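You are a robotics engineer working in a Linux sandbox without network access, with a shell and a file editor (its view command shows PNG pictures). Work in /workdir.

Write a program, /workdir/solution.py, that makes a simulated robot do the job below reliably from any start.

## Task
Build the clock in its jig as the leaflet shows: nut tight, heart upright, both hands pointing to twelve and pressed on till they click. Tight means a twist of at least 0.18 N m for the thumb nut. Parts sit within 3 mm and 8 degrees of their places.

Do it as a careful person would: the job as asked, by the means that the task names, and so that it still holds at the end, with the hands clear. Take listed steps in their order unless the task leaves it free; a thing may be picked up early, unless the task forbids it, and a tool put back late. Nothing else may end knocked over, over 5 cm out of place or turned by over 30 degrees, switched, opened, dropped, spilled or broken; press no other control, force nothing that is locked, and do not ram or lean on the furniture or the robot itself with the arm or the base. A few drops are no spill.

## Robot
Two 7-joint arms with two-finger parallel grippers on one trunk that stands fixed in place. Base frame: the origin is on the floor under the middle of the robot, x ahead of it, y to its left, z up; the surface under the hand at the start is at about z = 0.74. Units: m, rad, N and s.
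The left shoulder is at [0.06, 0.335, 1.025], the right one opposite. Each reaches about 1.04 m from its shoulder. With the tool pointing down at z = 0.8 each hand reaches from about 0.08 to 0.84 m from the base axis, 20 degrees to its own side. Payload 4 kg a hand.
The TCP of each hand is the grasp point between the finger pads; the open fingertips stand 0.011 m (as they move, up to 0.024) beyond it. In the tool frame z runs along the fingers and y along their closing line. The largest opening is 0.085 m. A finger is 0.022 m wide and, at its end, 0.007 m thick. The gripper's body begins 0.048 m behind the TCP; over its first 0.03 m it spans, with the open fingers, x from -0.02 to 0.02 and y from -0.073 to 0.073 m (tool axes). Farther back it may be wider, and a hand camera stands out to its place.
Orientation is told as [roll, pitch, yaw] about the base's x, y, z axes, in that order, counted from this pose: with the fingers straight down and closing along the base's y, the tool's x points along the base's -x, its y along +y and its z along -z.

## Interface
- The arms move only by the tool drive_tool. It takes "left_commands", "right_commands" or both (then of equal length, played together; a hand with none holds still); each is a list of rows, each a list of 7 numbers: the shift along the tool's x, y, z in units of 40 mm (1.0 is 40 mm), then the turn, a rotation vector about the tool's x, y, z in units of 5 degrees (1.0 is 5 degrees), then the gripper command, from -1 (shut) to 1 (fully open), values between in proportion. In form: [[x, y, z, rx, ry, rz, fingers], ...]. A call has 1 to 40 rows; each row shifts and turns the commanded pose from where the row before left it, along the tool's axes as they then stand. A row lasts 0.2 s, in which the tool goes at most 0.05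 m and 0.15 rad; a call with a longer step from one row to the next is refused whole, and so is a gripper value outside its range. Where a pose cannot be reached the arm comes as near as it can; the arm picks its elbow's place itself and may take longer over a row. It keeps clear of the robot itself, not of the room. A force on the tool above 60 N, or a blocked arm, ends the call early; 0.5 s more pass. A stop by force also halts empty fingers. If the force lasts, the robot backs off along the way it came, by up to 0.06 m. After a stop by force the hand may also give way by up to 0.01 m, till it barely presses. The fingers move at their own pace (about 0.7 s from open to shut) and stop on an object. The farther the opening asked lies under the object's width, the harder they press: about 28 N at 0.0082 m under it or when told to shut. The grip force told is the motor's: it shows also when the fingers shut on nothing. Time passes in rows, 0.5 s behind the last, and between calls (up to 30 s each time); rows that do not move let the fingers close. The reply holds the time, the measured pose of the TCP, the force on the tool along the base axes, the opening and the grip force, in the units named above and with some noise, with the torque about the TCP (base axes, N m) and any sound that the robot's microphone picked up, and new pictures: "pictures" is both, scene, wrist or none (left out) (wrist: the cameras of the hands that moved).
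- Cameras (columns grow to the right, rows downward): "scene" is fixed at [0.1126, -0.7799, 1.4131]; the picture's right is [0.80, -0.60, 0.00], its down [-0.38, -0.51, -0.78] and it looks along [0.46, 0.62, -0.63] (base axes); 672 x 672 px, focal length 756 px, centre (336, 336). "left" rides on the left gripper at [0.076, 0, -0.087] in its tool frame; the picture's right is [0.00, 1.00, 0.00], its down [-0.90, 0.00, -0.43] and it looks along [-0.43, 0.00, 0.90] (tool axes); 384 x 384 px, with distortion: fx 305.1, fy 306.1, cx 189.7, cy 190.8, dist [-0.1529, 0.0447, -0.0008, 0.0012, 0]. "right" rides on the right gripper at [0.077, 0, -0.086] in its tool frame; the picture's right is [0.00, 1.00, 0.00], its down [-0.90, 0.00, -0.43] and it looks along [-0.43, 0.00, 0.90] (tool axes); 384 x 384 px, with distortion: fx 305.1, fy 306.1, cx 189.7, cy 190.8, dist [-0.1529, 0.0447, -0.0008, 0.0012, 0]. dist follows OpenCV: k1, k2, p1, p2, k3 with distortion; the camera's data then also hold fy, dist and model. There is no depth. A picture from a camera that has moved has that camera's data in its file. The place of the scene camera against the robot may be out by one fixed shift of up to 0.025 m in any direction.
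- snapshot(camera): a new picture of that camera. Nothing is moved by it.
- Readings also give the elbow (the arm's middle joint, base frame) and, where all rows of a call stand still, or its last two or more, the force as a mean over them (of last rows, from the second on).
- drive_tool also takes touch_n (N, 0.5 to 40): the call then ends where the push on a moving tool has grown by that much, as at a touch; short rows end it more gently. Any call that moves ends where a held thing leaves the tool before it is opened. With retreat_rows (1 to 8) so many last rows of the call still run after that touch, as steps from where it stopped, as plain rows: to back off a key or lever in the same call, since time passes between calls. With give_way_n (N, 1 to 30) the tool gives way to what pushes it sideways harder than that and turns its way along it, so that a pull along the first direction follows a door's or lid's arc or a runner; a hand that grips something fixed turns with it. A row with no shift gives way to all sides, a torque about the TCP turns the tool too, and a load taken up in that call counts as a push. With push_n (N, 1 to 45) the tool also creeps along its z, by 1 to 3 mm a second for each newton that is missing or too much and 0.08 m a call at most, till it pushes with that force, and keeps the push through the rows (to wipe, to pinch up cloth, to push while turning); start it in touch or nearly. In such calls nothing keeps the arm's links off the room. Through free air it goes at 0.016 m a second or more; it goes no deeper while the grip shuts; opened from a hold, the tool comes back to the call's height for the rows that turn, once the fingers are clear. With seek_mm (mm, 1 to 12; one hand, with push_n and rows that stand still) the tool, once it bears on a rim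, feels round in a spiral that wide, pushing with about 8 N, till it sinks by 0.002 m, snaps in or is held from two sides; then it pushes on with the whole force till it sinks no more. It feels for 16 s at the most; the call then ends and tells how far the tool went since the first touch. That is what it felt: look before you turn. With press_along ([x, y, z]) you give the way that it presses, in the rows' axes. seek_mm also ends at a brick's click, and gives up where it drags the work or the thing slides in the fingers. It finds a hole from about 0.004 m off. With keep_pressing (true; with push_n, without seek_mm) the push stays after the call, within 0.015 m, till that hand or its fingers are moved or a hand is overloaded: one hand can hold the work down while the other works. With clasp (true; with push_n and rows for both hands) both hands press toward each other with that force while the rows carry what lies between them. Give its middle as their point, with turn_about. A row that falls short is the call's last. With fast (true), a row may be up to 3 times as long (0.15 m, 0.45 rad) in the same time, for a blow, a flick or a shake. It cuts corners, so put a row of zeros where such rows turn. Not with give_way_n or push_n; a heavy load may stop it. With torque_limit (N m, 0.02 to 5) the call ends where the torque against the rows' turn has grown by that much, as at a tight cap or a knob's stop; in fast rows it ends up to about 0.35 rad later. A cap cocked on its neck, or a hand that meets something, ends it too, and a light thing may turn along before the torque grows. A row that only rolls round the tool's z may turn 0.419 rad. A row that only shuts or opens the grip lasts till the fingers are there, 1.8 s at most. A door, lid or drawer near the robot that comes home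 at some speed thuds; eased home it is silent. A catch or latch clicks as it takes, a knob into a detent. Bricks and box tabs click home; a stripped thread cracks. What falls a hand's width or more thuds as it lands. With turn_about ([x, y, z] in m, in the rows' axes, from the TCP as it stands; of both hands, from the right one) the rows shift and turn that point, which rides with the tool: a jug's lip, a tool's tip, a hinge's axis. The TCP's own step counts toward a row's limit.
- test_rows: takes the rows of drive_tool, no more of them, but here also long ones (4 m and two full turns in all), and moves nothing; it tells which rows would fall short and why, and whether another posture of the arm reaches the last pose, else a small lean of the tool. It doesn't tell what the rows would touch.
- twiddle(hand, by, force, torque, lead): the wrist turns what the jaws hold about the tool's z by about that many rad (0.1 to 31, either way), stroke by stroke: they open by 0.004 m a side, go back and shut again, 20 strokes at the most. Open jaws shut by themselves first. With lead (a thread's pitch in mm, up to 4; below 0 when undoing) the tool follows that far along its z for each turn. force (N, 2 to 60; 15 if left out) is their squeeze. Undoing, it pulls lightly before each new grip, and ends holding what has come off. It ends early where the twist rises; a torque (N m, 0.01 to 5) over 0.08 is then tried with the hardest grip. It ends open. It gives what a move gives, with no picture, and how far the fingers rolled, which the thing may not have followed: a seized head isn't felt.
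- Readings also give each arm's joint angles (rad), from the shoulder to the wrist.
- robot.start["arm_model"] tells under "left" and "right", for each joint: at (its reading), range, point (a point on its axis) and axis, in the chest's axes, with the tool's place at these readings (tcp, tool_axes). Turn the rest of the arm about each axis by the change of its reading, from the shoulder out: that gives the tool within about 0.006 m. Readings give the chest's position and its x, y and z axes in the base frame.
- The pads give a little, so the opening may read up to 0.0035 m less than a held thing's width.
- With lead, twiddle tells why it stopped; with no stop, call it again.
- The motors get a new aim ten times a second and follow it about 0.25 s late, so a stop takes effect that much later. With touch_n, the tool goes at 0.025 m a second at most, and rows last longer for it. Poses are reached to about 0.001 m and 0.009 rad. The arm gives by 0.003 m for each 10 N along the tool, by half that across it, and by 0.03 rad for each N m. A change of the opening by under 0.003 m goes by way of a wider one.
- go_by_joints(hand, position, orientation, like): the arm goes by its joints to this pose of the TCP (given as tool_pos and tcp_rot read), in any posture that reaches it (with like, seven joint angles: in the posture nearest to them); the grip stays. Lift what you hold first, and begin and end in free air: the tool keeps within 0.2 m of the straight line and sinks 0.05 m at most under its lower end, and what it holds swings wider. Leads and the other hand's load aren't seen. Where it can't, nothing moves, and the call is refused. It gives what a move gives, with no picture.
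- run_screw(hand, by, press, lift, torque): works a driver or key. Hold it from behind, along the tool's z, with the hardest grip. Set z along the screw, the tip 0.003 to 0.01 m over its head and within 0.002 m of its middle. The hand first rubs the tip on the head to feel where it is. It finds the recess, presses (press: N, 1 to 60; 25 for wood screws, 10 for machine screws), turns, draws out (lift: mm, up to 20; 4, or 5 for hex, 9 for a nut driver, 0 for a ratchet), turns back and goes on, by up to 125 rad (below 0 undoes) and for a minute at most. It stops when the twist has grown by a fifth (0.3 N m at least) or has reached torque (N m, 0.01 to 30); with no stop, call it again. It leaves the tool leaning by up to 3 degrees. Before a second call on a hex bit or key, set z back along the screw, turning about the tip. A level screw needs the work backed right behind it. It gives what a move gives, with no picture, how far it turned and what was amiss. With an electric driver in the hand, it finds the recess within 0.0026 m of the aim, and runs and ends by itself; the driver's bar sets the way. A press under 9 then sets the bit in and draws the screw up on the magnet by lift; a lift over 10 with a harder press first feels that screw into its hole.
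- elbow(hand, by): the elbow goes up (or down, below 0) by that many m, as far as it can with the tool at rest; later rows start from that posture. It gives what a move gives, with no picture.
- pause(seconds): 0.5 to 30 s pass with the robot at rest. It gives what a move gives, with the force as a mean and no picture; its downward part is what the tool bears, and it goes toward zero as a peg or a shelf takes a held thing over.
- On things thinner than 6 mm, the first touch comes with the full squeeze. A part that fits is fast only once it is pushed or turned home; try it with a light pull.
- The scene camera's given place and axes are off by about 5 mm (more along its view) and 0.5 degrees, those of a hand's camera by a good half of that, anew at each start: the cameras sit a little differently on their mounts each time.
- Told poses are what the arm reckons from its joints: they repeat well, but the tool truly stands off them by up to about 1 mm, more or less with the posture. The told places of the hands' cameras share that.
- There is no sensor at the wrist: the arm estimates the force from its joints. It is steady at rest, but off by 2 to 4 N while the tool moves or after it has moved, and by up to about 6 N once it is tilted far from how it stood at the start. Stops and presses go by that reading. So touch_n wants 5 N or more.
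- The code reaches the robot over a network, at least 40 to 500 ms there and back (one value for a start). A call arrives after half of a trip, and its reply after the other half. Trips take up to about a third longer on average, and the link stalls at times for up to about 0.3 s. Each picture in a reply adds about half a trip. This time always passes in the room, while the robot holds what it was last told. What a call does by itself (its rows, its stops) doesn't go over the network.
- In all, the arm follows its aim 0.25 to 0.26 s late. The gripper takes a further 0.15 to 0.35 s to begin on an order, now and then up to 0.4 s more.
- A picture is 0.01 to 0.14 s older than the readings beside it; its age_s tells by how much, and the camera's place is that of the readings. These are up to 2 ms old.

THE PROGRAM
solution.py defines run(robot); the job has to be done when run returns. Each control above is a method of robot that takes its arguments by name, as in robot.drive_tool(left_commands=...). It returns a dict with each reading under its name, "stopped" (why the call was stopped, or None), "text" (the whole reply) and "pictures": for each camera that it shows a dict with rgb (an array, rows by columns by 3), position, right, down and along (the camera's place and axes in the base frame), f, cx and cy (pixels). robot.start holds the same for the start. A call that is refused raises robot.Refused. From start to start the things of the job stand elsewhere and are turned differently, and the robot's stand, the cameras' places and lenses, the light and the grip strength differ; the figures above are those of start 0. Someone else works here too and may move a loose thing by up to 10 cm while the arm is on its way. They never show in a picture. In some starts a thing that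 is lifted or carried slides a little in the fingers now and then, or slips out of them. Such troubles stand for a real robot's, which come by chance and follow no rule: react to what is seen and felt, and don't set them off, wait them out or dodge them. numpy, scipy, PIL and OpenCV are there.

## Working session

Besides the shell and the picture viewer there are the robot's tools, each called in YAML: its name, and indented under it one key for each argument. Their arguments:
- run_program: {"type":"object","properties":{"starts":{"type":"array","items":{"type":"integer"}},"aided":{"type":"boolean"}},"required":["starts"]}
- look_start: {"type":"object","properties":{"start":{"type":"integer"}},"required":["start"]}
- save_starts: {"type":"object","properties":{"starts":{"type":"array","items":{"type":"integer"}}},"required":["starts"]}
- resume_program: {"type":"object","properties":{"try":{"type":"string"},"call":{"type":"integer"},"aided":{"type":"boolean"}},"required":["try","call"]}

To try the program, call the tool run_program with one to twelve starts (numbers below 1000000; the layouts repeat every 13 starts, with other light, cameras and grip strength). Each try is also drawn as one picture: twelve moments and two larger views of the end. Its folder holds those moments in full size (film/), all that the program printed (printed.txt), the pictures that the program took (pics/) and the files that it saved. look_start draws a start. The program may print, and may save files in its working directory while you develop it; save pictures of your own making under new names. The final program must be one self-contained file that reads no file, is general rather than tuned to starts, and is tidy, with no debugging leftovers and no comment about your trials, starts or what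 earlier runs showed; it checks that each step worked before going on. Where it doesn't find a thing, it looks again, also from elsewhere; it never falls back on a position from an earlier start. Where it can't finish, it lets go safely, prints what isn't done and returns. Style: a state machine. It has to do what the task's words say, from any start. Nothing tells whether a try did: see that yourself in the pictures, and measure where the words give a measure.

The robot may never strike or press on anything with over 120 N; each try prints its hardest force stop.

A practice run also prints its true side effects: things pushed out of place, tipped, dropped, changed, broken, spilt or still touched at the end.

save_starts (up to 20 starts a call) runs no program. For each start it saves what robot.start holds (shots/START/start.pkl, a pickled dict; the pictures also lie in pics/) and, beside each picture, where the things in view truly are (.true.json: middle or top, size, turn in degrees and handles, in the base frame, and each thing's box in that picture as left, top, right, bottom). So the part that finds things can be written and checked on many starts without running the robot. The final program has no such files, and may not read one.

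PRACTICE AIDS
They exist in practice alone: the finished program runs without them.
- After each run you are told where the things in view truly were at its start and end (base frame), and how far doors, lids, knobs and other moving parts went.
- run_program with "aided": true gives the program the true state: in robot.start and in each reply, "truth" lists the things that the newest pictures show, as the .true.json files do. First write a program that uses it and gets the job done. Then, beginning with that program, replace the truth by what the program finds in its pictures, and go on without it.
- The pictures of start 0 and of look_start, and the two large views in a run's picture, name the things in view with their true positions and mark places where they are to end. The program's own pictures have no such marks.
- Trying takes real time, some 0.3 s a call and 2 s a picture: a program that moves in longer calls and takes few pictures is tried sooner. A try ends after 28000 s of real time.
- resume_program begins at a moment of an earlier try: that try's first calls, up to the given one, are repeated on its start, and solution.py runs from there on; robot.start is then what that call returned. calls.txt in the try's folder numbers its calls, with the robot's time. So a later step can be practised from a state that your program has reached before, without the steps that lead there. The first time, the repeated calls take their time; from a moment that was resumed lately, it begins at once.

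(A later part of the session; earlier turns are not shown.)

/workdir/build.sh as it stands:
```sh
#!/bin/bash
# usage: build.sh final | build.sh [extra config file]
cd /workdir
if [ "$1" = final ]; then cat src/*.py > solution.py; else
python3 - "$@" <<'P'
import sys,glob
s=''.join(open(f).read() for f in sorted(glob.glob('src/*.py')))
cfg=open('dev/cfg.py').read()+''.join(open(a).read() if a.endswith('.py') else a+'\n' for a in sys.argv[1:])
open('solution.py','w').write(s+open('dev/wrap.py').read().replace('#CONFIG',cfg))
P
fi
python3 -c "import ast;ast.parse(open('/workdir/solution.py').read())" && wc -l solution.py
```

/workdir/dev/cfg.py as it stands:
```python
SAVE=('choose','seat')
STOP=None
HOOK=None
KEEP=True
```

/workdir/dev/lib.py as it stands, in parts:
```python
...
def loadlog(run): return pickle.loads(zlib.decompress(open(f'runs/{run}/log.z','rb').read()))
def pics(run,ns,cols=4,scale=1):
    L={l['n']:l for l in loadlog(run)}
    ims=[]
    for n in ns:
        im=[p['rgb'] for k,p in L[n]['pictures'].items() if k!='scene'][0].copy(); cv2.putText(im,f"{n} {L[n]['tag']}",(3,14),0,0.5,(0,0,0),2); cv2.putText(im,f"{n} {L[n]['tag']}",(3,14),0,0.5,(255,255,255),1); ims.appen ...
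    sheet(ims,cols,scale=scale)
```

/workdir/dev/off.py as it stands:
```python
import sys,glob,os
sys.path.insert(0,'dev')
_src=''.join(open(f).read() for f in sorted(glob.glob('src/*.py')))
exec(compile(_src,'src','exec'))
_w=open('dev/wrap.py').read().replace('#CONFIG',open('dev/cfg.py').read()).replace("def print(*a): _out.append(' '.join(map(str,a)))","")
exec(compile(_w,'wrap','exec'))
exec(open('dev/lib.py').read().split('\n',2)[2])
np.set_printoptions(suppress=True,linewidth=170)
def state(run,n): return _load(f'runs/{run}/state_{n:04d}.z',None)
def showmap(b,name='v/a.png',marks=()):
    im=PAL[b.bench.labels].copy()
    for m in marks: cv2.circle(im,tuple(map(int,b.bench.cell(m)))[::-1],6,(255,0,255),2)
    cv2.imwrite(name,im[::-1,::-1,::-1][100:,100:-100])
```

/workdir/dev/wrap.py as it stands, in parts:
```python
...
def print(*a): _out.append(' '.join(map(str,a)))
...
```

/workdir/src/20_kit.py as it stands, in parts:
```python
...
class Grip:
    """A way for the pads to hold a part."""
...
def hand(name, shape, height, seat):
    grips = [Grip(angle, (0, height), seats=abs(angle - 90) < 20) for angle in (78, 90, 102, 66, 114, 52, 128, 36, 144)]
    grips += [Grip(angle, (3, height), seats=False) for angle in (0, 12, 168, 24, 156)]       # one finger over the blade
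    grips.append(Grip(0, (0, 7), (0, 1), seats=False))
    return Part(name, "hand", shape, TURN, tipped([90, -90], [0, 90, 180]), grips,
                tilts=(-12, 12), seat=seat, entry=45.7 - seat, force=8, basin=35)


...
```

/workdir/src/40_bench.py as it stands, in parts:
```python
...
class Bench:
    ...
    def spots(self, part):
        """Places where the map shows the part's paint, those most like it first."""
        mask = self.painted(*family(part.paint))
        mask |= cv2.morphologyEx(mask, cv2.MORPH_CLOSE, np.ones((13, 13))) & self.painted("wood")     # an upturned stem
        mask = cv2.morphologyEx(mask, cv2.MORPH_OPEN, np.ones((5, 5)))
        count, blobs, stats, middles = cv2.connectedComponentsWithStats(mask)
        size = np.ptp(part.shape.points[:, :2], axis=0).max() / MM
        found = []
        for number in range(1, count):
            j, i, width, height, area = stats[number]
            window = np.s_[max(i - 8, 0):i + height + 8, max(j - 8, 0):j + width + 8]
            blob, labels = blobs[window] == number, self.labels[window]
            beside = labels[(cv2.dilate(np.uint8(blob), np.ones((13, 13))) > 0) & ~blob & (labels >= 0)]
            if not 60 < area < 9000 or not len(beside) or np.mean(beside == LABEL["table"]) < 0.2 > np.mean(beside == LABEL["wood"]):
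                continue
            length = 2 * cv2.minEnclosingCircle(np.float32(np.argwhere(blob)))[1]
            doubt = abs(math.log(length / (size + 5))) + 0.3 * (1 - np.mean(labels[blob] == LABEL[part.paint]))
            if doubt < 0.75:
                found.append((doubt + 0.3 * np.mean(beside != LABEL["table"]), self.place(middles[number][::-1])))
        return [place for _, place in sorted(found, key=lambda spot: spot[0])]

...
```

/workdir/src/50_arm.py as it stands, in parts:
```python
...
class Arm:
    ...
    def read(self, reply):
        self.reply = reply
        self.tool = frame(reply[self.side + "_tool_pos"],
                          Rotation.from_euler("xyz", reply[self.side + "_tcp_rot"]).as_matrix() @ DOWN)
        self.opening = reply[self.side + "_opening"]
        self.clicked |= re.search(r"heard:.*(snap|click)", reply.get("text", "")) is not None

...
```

View /workdir/v/a.png

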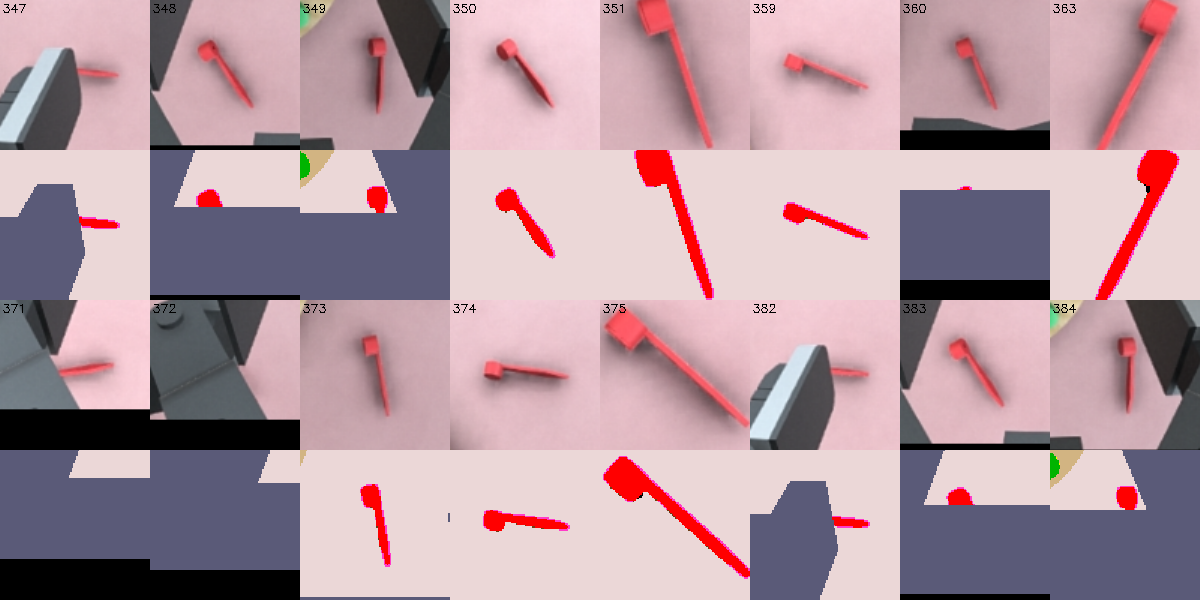

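```bash
cd /workdir && sed -n 14,34p runs/017_start36/debug.txt | cut -c1-180;  sed -n 62,100p runs/017_start36/debug.txt | cut -c1-180; cat > /tmp/a.py <<'E'
exec(open('dev/off.py').read())
L=loadlog('017_start36'); ns=[l['n'] for l in L if 24<=l['n']<=36 or 70<=l['n']<=84]; print(ns)
pics('017_start36',ns[:16],4,0.75)
E
python3 /tmp/a.py
```

```text
#23 t89.2 locate minute hand (98)
   #25 search minute hand (705.1,-211.3,740.0 yaw34.8 lean0.0) iou 0.93 ag 0.96 paint True 0.7s
#25 t96.1 plan minute hand (106)
   cost 1.35 right grasp[707.9,-210.1,765.8,-157,0] put[362.6,41.5,765.8,-150,-0] w15.9 op24.9 final False 0.4s
#25 t96.1 grasp minute hand (107)
   #26 fit MINUTE_HAND (704.8,-211.3,740.0 yaw34.7 lean0.0) ag 0.99 d[-0.3 -0.1  0. ] w[ 0.  -0.  -0.1]
   #28 fit MINUTE_HAND (705.4,-212.0,741.1 yaw35.1 lean0.2) ag 0.96 d[-0.4 -0.8  0. ] w[0.  0.  0.5]
   #28 fit MINUTE_HAND (705.5,-211.4,741.1 yaw29.6 lean0.2) ag 0.40 d[-0.3 -0.2  0. ] w[0.  0.  1.9]
   #28 fit MINUTE_HAND (705.6,-211.9,741.1 yaw41.4 lean0.2) ag 0.40 d[-0.2 -0.7  0. ] w[-0.  -0.  -0.3]
   #28 fit MINUTE_HAND (705.6,-212.0,741.1 yaw20.3 lean0.2) ag 0.34 d[-0.2 -0.8  0. ] w[-0.  -0.  -0.3]
   #28 fit MINUTE_HAND (705.6,-211.7,741.1 yaw50.5 lean0.2) ag 0.33 d[-0.2 -0.5  0. ] w[-0.   0.   1.9]
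   opening 15.5 tool-put 
#29 t108.7 set_down minute hand (121)
   #30 hold d[ 0.8 -0.4 -0.1] w[-0.   0.8  0.4] lean 1 ag 0.96 0.7s 
   #31 t118.1 drive_tool {'touch_n': 6} [363.1  41.5 780.9] F [-0.8, 0.8, 1.2] op 0.0155 stopped in row 12 (right): TOUCH
   #32 t119.7 drive_tool {'touch_n': 6} [363.2  41.8 780.6] F [-1.8, 1.3, 1.2] op 0.0155 stopped in row 4 (right): TOUCH
#34 t123.7 locate minute hand (142)
   #36 search minute hand (361.7,40.7,753.1 yaw42.5 lean171.0) iou 0.84 ag 0.79 paint True 1.0s
#36 t128.8 plan minute hand (148)
#36 t128.8 locate square peg at 3 (148)
#37 t133.3 locate movement (153)
#65 t224.8 set_down movement (268)
   #66 hold d[ 0.  -0.4 -0.1] w[-0.  -0.1 -0. ] lean 0 ag 0.87 0.4s 
#69 t236.8 locate movement (284)
   #71 search movement (360.3,31.6,740.0 yaw59.9 lean0.0) iou 0.78 ag 0.86 paint True 2.3s
#71 t241.5 plan movement (293)
#71 t241.5 locate minute hand (293)
   #73 search minute hand (326.5,54.0,759.2 yaw-48.0 lean169.3) iou 0.79 ag 0.65 paint True 0.9s
#73 t248.3 plan minute hand (301)
   cost 11.65 right grasp[314.6,61.3,770.4,-216,55] put[504.8,-358.5,820.5,-210,-35] w17.9 op26.9 final False 0.7s
#73 t248.3 grasp minute hand (302)
   #74 fit MINUTE_HAND (328.8,52.7,759.2 yaw-49.6 lean169.3) ag 0.69 d[ 2.3 -1.3  0. ] w[-0.   0.  -1.6]
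   #76 fit MINUTE_HAND (327.9,50.3,759.4 yaw-45.4 lean169.2) ag 0.65 d[-0.2 -1.5  0. ] w[ 0.  -0.   3.9]
   #76 fit MINUTE_HAND (328.3,49.9,759.4 yaw-43.6 lean169.2) ag 0.44 d[ 0.2 -1.9  0. ] w[-0.  -0.  -1.2]
   #76 fit MINUTE_HAND (328.8,51.3,759.4 yaw-55.8 lean169.2) ag 0.39 d[ 0.7 -0.5  0. ] w[ 0.  -0.   0.4]
   #76 fit MINUTE_HAND (328.8,51.2,759.4 yaw-34.3 lean169.2) ag 0.40 d[ 0.7 -0.5  0. ] w[0.  0.  1.2]
   #76 fit MINUTE_HAND (328.2,50.6,759.4 yaw-63.1 lean169.2) ag 0.33 d[ 0.1 -1.2  0. ] w[ 0. -0. -0.]
   opening 15.5 tool-put 
#77 t264.9 set_down minute hand (320)
   #78 hold d[ 0.  -0.5  0. ] w[ 6.7 -5.   8.1] lean 86 ag 0.95 0.7s 
#81 t279.3 locate minute hand (342)
#82 t282.6 locate movement (346)
   #84 search movement (359.9,31.5,740.0 yaw59.9 lean0.0) iou 0.90 ag 0.88 paint True 2.2s
#84 t289.3 plan movement (355)
   cost 0.01 right grasp[359.9,31.5,761.8,-120,0] put[613.2,-180.2,771.6,-180,0] w56.0 op65.0 final True 0.1s
#84 t289.3 grasp movement (355)
   #85 fit MOVEMENT (360.4,31.2,740.1 yaw59.9 lean0.0) ag 0.86 d[ 0.4 -0.3  0.1] w[-0. -0. -0.]
   #87 fit MOVEMENT (360.1,31.6,740.6 yaw59.8 lean0.2) ag 0.78 d[-0.2  0.2  0. ] w[ 0.  -0.   0.1]
   opening 56.0 tool-put 
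#88 t301.6 align movement (368)
   #89 hold d[-0.5  0.8  0.4] w[ 0.  -0.4 -0. ] lean 0 ag 0.84 0.4s 
   #89 fit JIG (613.5,-180.1,740.3 yaw0.0 lean0.0) ag 0.79 d[0.3 0.1 0.6] w[0. 0. 0.]
#90 t308.0 seat movement (378)
   #91 t315.9 drive_tool {'touch_n': 6} [ 613.  -179.1  771.5] F [0.1, 0.4, 0.7] op 0.056 stopped in row 34 (right): TOUCH
   #92 t317.4 drive_tool {'push_n': 8} [ 613.1 -179.   771.3] F [-3.3, 0.6, 8.3] op 0.056 
   opening 56.0 tool-put [-0.2  0.6 -0.1]
#92 t317.4 check movement (389)
   #96 fit MOVEMENT (613.5,-179.8,750.6 yaw0.1 lean0.0) ag 0.72 d[0.4 0.4 0.8] w[0.  0.  0.1]
#96 t326.9 locate dial (400)
   #98 search dial (567.9,-530.7,739.8 yaw-4.8 lean0.0) ag 0.98 0.1s
[24, 25, 26, 28, 30, 34, 35, 36, 70, 71, 72, 73, 74, 76, 78, 81, 82, 83, 84]
```

View /workdir/v/a.png

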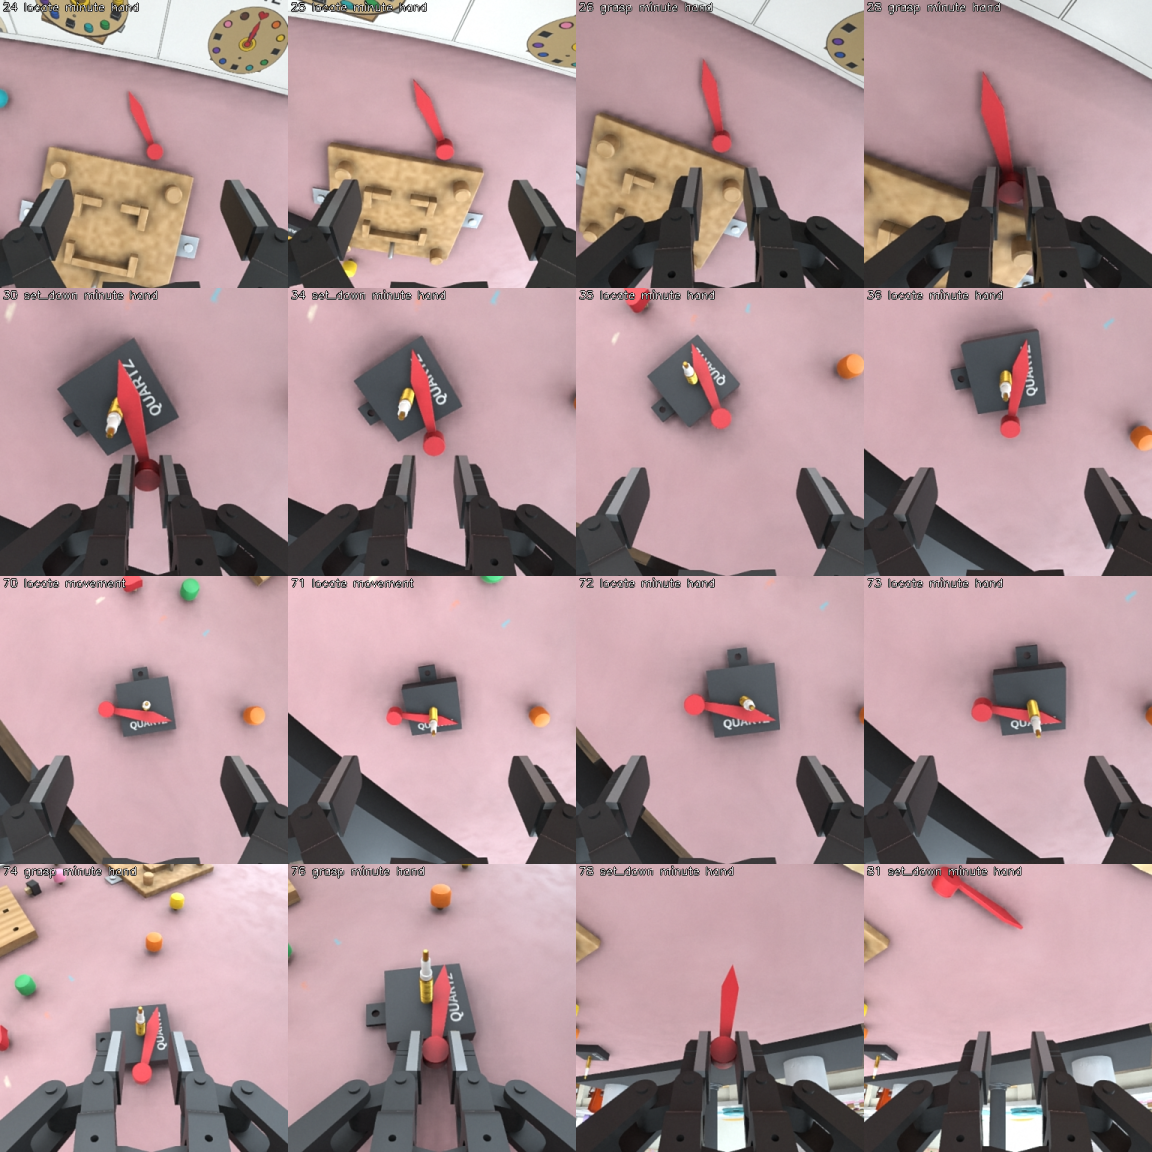

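```bash
cd /workdir && cat > /tmp/ed.py <<'E'
exec(open('/workdir/dev/ed.py').read())
sub(B,'''        mask = cv2.morphologyEx(mask, cv2.MORPH_OPEN, np.ones((5, 5)))
        count, blobs''','''        mask = cv2.morphologyEx(mask, cv2.MORPH_OPEN, np.ones((2, 2) if part.kind == "hand" else (5, 5)))
        count, blobs''')
sub(K,"    grips.append(Grip(0, (0, 7), (0, 1), seats=False))","    grips.append(Grip(0, (0, 5), (0, 1), seats=False))")
E
python3 /tmp/ed.py; ls runs/019_start36/ | grep state; ./build.sh "RESUME=('019_start36',340)"
```

```text
state_0306.z
state_0314.z
state_0336.z
state_0340.z
2038 solution.py
```

resume_program:
  try: "019_start36"
  call: 340
  aided: false

```text
start 36: the program ran to its end; ended at 1398 s after 28 calls; force stops 0; side effects: none; picture: runs/020_start36/film.png
truly, at the start (base frame, m): clock movement middle [0.537, -0.049, 0.771], turned 71.0 degrees; clock dial middle [0.569, -0.53, 0.749], turned -95.0 degrees; round peg middle [0.772, 0.172, 0.752], turned 177.0 degrees; heart peg middle [0.439, 0.149, 0.751], turned 32.0 degrees; round peg middle [0.493, -0.126, 0.752], turned 98.0 degrees; round peg middle [0.661, -0.019, 0.752], turned 175.0 degrees; square peg middle [0.727, 0.111, 0.751], turned 48.0 degrees; round peg middle [0.727, -0.039, 0.752], turned -63.0 degrees; round peg middle [0.447, -0.05, 0.752], turned 5.0 degrees; square peg middle [0.666, 0.029, 0.749], turned -168.0 degrees; round peg middle [0.753, 0.249, 0.752], turned 44.0 degrees; square peg middle [0.811, 0.221, 0.751], turned -40.0 degrees; round peg middle [0.481, 0.102, 0.752], turned 117.0 degrees; round peg middle [0.732, 0.158, 0.752], turned 7.0 degrees; thumb nut middle [0.567, 0.281, 0.744], turned 5.0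 degrees; hour hand middle [0.874, 0.105, 0.745], turned -57.0 degrees
truly, at the end (base frame, m): clock dial middle [0.614, -0.18, 0.775], turned -90.0 degrees; round peg middle [0.545, -0.14, 0.779], turned 147.0 degrees; heart peg middle [0.694, -0.18, 0.778], turned -90.0 degrees; round peg middle [0.654, -0.249, 0.779], turned 83.0 degrees; round peg middle [0.655, -0.111, 0.779], turned 173.0 degrees; square peg middle [0.535, -0.18, 0.778], turned 91.0 degrees; round peg middle [0.545, -0.22, 0.779], turned -76.0 degrees; round peg middle [0.684, -0.22, 0.779], turned -11.0 degrees; square peg middle [0.615, -0.1, 0.778], turned -180.0 degrees; round peg middle [0.684, -0.14, 0.779], turned 13.0 degrees; square peg middle [0.614, -0.26, 0.778], turned -90.0 degrees; round peg middle [0.574, -0.249, 0.779], turned 87.0 degrees; round peg middle [0.575, -0.111, 0.779], turned -24.0 degrees; thumb nut middle [0.614, -0.18, 0.789], turned -58.0 degrees; hour hand middle [0.633, -0.179, 0.8], turned -89.0 degrees; minute hand middle [0.644, -0.18, 0.812], turned -90.0 degrees
GRASP minute hand: the fingers closed to 41 mm on it
The clock is built.
calls 368 cpu 11 built 17
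```

```bash
cd /workdir && grep -v "fit MINUTE" runs/020_start36/debug.txt | head -70 | cut -c1-200
```

```text
#340 t0 locate minute hand (137)
   #342 search minute hand (556.9,-345.3,748.0 yaw-163.2 lean90.0) iou 0.79 ag 0.71 paint True 1.3s
#342 t1310.7 plan minute hand (146)
   cost 3.43 right grasp[526.1,-347.1,759.6,-253,22] put[510.7,-456.8,757.8,-120,-38] w75.9 op84.9 final False 0.7s
#342 t1310.7 grasp minute hand (146)
GRASP minute hand: the fingers closed to 41 mm on it
#345 t1323.4 recover minute hand (159)
   #349 t1336.1 go_by_joints {'hand': 'right', 'position': [0.5223443966187528, -0.21106685835079003, 1.08], 'like': [0.2617993877991494, 0.1, 0.0, 1.9, 0.0, 0.3, 0.0], 'orientation': [0.0, 0.87266462
#350 t1338.5 locate minute hand (173)
   #352 search minute hand (531.2,-321.3,740.0 yaw-121.0 lean0.0) iou 0.95 ag 0.89 paint True 1.0s
#352 t1344.3 plan minute hand (180)
   cost 0.27 right grasp[531.2,-321.3,765.8,-289,0] put[613.6,-180.5,831.6,-168,0] w15.9 op24.9 final True 0.1s
#352 t1344.3 grasp minute hand (180)
   opening 15.5 tool-put 
#356 t1357.7 align minute hand (195)
   #357 hold d[-1.4 -0.4 -0.3] w[-0.   0.   0.1] lean 0 ag 0.96 0.9s 
   #357 fit DIAL (613.5,-180.4,765.9 yaw-0.5 lean0.0) ag 0.96 d[-0.1  0.1  0. ] w[ 0.  0. -0.]
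#358 t1365.5 point minute hand (208)
   #360 hold d[ 0.1 -0.1 -0.1] w[ 0.   0.2 -0. ] lean 0 ag 0.94 0.9s 
#360 t1370.0 seat minute hand (218)
   #361 t1373.6 drive_tool {'touch_n': 6} [ 614.3 -178.8  831.5] F [-1.1, -0.1, 2.0] op 0.0155 heard: snap | stopped in row 7 (right): TOUCH
   #362 t1375.1 drive_tool {'push_n': 8} [ 614.3 -178.8  831.4] F [-3.8, -0.8, 7.8] op 0.0155 
   opening 15.5 tool-put [-0.2  0.9  0.6]
#362 t1375.1 check minute hand (231)
   #364 fit DIAL (613.4,-180.4,765.7 yaw-0.4 lean0.0) ag 0.94 d[-0.1 -0.  -0.1] w[0.  0.  0.1]
#364 t1379.4 inspect  (237)
   #367 fit DIAL (613.7,-180.1,765.7 yaw-0.3 lean0.0) ag 0.98 d[ 0.3  0.4 -0. ] w[0.  0.  0.1]
   #367 fit SQUARE (613.6,-260.0,767.3 yaw0.6 lean0.0) ag 0.98 d[0.3 0.  0.1] w[0.  0.  0.9]
   #367 fit SQUARE (533.6,-179.9,767.0 yaw0.1 lean0.0) ag 0.89 d[-0.1 -0.3 -0.3] w[0.  0.  0.4]
   #367 fit SQUARE (614.1,-99.7,766.8 yaw0.2 lean0.0) ag 0.96 d[-0.   0.3 -0.4] w[0.  0.  0.5]
   #367 fit HEART (694.8,-180.2,767.1 yaw-0.1 lean0.0) ag 0.97 d[ 1.1  0.2 -0.1] w[0.  0.  0.2]
   #367 fit teal (544.0,-220.1,766.6 yaw-0.3 lean0.0) ag 0.93 d[-0.2 -0.4 -0.6] w[0. 0. 0.]
   #367 fit green (573.7,-249.5,766.6 yaw-0.3 lean0.0) ag 0.93 d[ 0.3 -0.3 -0.6] w[0. 0. 0.]
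   #367 fit yellow (653.5,-249.5,767.0 yaw-0.3 lean0.0) ag 0.85 d[ 0.1  0.  -0.2] w[0. 0. 0.]
   #367 fit orange (683.1,-220.3,766.9 yaw-0.3 lean0.0) ag 0.86 d[ 0.3  0.1 -0.3] w[0. 0. 0.]
   #367 fit brown (683.3,-140.0,766.7 yaw-0.3 lean0.0) ag 0.92 d[ 0.1  0.4 -0.5] w[0. 0. 0.]
   #367 fit pink (654.2,-111.0,767.1 yaw-0.3 lean0.0) ag 0.82 d[ 0.1  0.  -0.1] w[0. 0. 0.]
   #367 fit purple (573.9,-110.5,766.9 yaw-0.3 lean0.0) ag 0.90 d[-0.2  0.  -0.3] w[0. 0. 0.]
   #367 fit blue (544.4,-139.7,766.7 yaw-0.3 lean0.0) ag 0.91 d[-0.3  0.  -0.5] w[0. 0. 0.]
   #367 fit HOUR_HAND (613.3,-179.8,795.5 yaw1.1 lean0.0) ag 0.78 d[-0.4  0.3  0.5] w[0.  0.  1.4]
#367 t1391.1 finish  (251)
The clock is built.
```

```bash
cd /workdir; grep -n -B9 -A8 "stopped on its way" runs/017_start41/debug.txt | grep -v " fit " | cut -c1-210; echo; grep -n -B10 -A12 "cannot be seated" runs/017_start33/debug.txt | cut -c1-190
```

```text
254-   #229 t987.5 drive_tool {'touch_n': 6} [729.7  11.2 810.9] F [0.1, -0.7, 0.5] op 0.02 stopped in row 7 (left): TOUCH
255-   #230 t989.1 drive_tool {'push_n': 8} [729.9  11.1 810.6] F [-0.9, 0.6, 8.3] op 0.02 
256-   #231 t1006.5 drive_tool {'push_n': 10, 'seek_mm': 4} [730.5  12.7 802.7] F [0.5, -1.4, 6.5] op 0.0197 the left tool went since the first touch: [0.0004, 0.0014, -0.0001]
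257-   #232 t1008.0 drive_tool {'push_n': 8} [730.5  12.7 802.6] F [0.0, -1.5, 8.1] op 0.0197 
258-   opening 19.7 tool-put [-0.1  1.9 -0.3]
259-#232 t1008.0 check brown peg at 11 (1342)
262-#234 t1012.2 locate pink peg at 10 (1349)
263:LOCATE pink peg at 10: the right arm stopped on its way: None
264-#236 t1022.3 recover pink peg at 10 (1359)
265-   #240 t1032.1 go_by_joints {'hand': 'right', 'position': [0.5227443966187528, -0.21086685835079005, 1.08], 'like': [0.2617993877991494, 0.1, 0.0, 1.9, 0.0, 0.3, 0.0], 'orientation': [0.0, 0.87266462599716
266-#241 t1035.3 locate pink peg at 10 (1371)
267-   #243 search pink peg at 10 (701.0,135.3,740.0 yaw106.6 lean0.0) iou 0.68 ag 0.83 paint True 0.3s
268-#243 t1041.2 plan pink peg at 10 (1378)
269-   cost 0.67 right grasp[698.9,134.1,776.6,-150,22] put[703.0,37.0,802.1,-152,22] w19.8 op28.8 final True 0.3s
270-#243 t1041.2 grasp pink peg at 10 (1379)

167-#150 t683.6 seat heart peg at 12 (934)
168-   #151 t692.6 drive_tool {'touch_n': 6} [ 692.6 -179.8  807.3] F [-0.6, -2.4, 3.2] op 0.0237 stopped in row 40 (right): TOUCH
169-   #152 t694.7 drive_tool {'touch_n': 6} [ 692.4 -180.   807.1] F [-0.1, -1.6, 4.4] op 0.0237 stopped in row 7 (right): TOUCH
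170-   #153 t696.3 drive_tool {'push_n': 8} [ 692.7 -179.6  806.7] F [-0.6, -3.4, 8.5] op 0.0237 
171-   #154 t709.0 drive_tool {'push_n': 10, 'seek_mm': 4} [ 686.4 -186.2  805.1] F [2.7, -2.6, 9.3] op 0.0237 the right tool went since the first touch: [-0.0065, -0.0065, -0.0015]
172-   #155 t710.6 drive_tool {'push_n': 8} [ 685.9 -185.8  805.1] F [2.2, -3.2, 8.1] op 0.0237 
173-   opening 23.7 tool-put [-10.4  -4.6  49.3]
174-#156 t712.7 align heart peg at 12 (984)
175-   #157 hold d[0.  0.2 0.3] w[ -2.8 -17.4  -0.6] lean 18 ag 0.95 1.1s 
176-   #157 fit DIAL (612.8,-181.2,766.0 yaw-0.5 lean0.0) ag 0.93 d[-0.1 -0.6 -0. ] w[ 0.   0.  -0.7]
177:ALIGN heart peg at 12: it cannot be seated as it lies in the fingers now
178-#157 t714.2 recover heart peg at 12 (988)
179-#158 t716.8 set_down heart peg at 12 (991)
180-   #159 hold d[ 0.5  0.4 -0.2] w[ 0.2 -0.5 -0.6] lean 3 ag 0.96 0.9s 
181-#162 t729.2 locate heart peg at 12 (1007)
182-   #164 search heart peg at 12 (562.2,-364.2,740.0 yaw-29.8 lean0.0) iou 0.96 ag 0.98 paint True 1.9s
183-#164 t733.6 plan heart peg at 12 (1014)
184-   cost 0.02 right grasp[562.8,-366.4,774.3,-165,0] put[694.4,-183.5,801.8,-135,-0] w20.0 op29.0 final True 0.1s
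185-#164 t733.6 grasp heart peg at 12 (1014)
186-   #165 fit HEART (561.8,-364.3,740.0 yaw-30.4 lean0.0) ag 0.93 d[-0.3 -0.2  0. ] w[ 0.  -0.  -0.6]
187-   #167 fit HEART (561.6,-364.4,740.2 yaw-29.5 lean0.8) ag 0.89 d[-0.2 -0.6  0. ] w[-0.  -0.   0.5]
188-   opening 20.4 tool-put 
189-#168 t745.0 align heart peg at 12 (1026)
```

```bash
cd /workdir && for s in 33 34 35 37 38 39 40 41 42; do echo "S$s: $(grep -v '^#\|^ ' runs/017_start$s/debug.txt | cut -c1-90 | tr '\n' ';')"; done; cat dev/sumry.py | head -30
```

```text
S33: ALIGN heart peg at 12: it cannot be seated as it lies in the fingers now;The clock is built.;
S34: GRASP thumb nut: the fingers closed to 0 mm on it;The clock is built.;
S35: The clock is built.;
S37: the square peg at 9 is no longer where it was;ALIGN hour hand: it has slid too far in the fingers to be pressed on;The clock is built.;
S38: The clock is built.;
S39: the dial is no longer where it was;The clock is built.;
S40: GRASP orange peg at 1: the fingers closed to 0 mm on it;The clock is built.;
S41: LOCATE pink peg at 10: the right arm stopped on its way: None;The clock is built.;
S42: TIGHTEN thumb nut: it is not down and tight;TIGHTEN thumb nut: it is not down and tight;TIGHTEN thumb nut: it is not down and tight;The clock is built.;
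import sys,re,glob,collections
for r in sorted(glob.glob(f'/workdir/runs/{sys.argv[1]}_*'),key=lambda s:int(s.split('start')[1])):
    t=open(r+'/debug.txt').read()
    st=collections.Counter(re.findall(r'^#\d+ t\S+ (\w+)',t,re.M))
    seeks=[]; cur=''
    for l in t.split('\n'):
        m=re.match(r'#\d+ t\S+ \w+ (.*) \(',l)
        if m: cur=m[1]
        if 'seek_mm' in l:
            d=re.search(r'touch: (\[.*?\])',l); seeks.append((l.split()[0],cur.replace(' peg at ',''),[round(v*1e3,1) for v in eval(d[1])] if d else None,'sank' in l))
    print(r.split('_')[-1],{k:st[k] for k in ('survey','locate','grasp','set_down','align','seat','recover','tighten','inspect')},'unw',t.count('go_by_joints'))
    print('   seeks',*seeks)
    for l in t.split('\n'):
        if l and not l.startswith(('#',' ')) and 'built' not in l or 'lower short' in l: print('   !',l[:150])
```

```bash
cd /workdir && ./build.sh && git -C /workdir status >/dev/null 2>&1; mkdir -p bak && tar czf bak/src_$(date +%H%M).tgz src dev/wrap.py
```

```text
2037 solution.py
```

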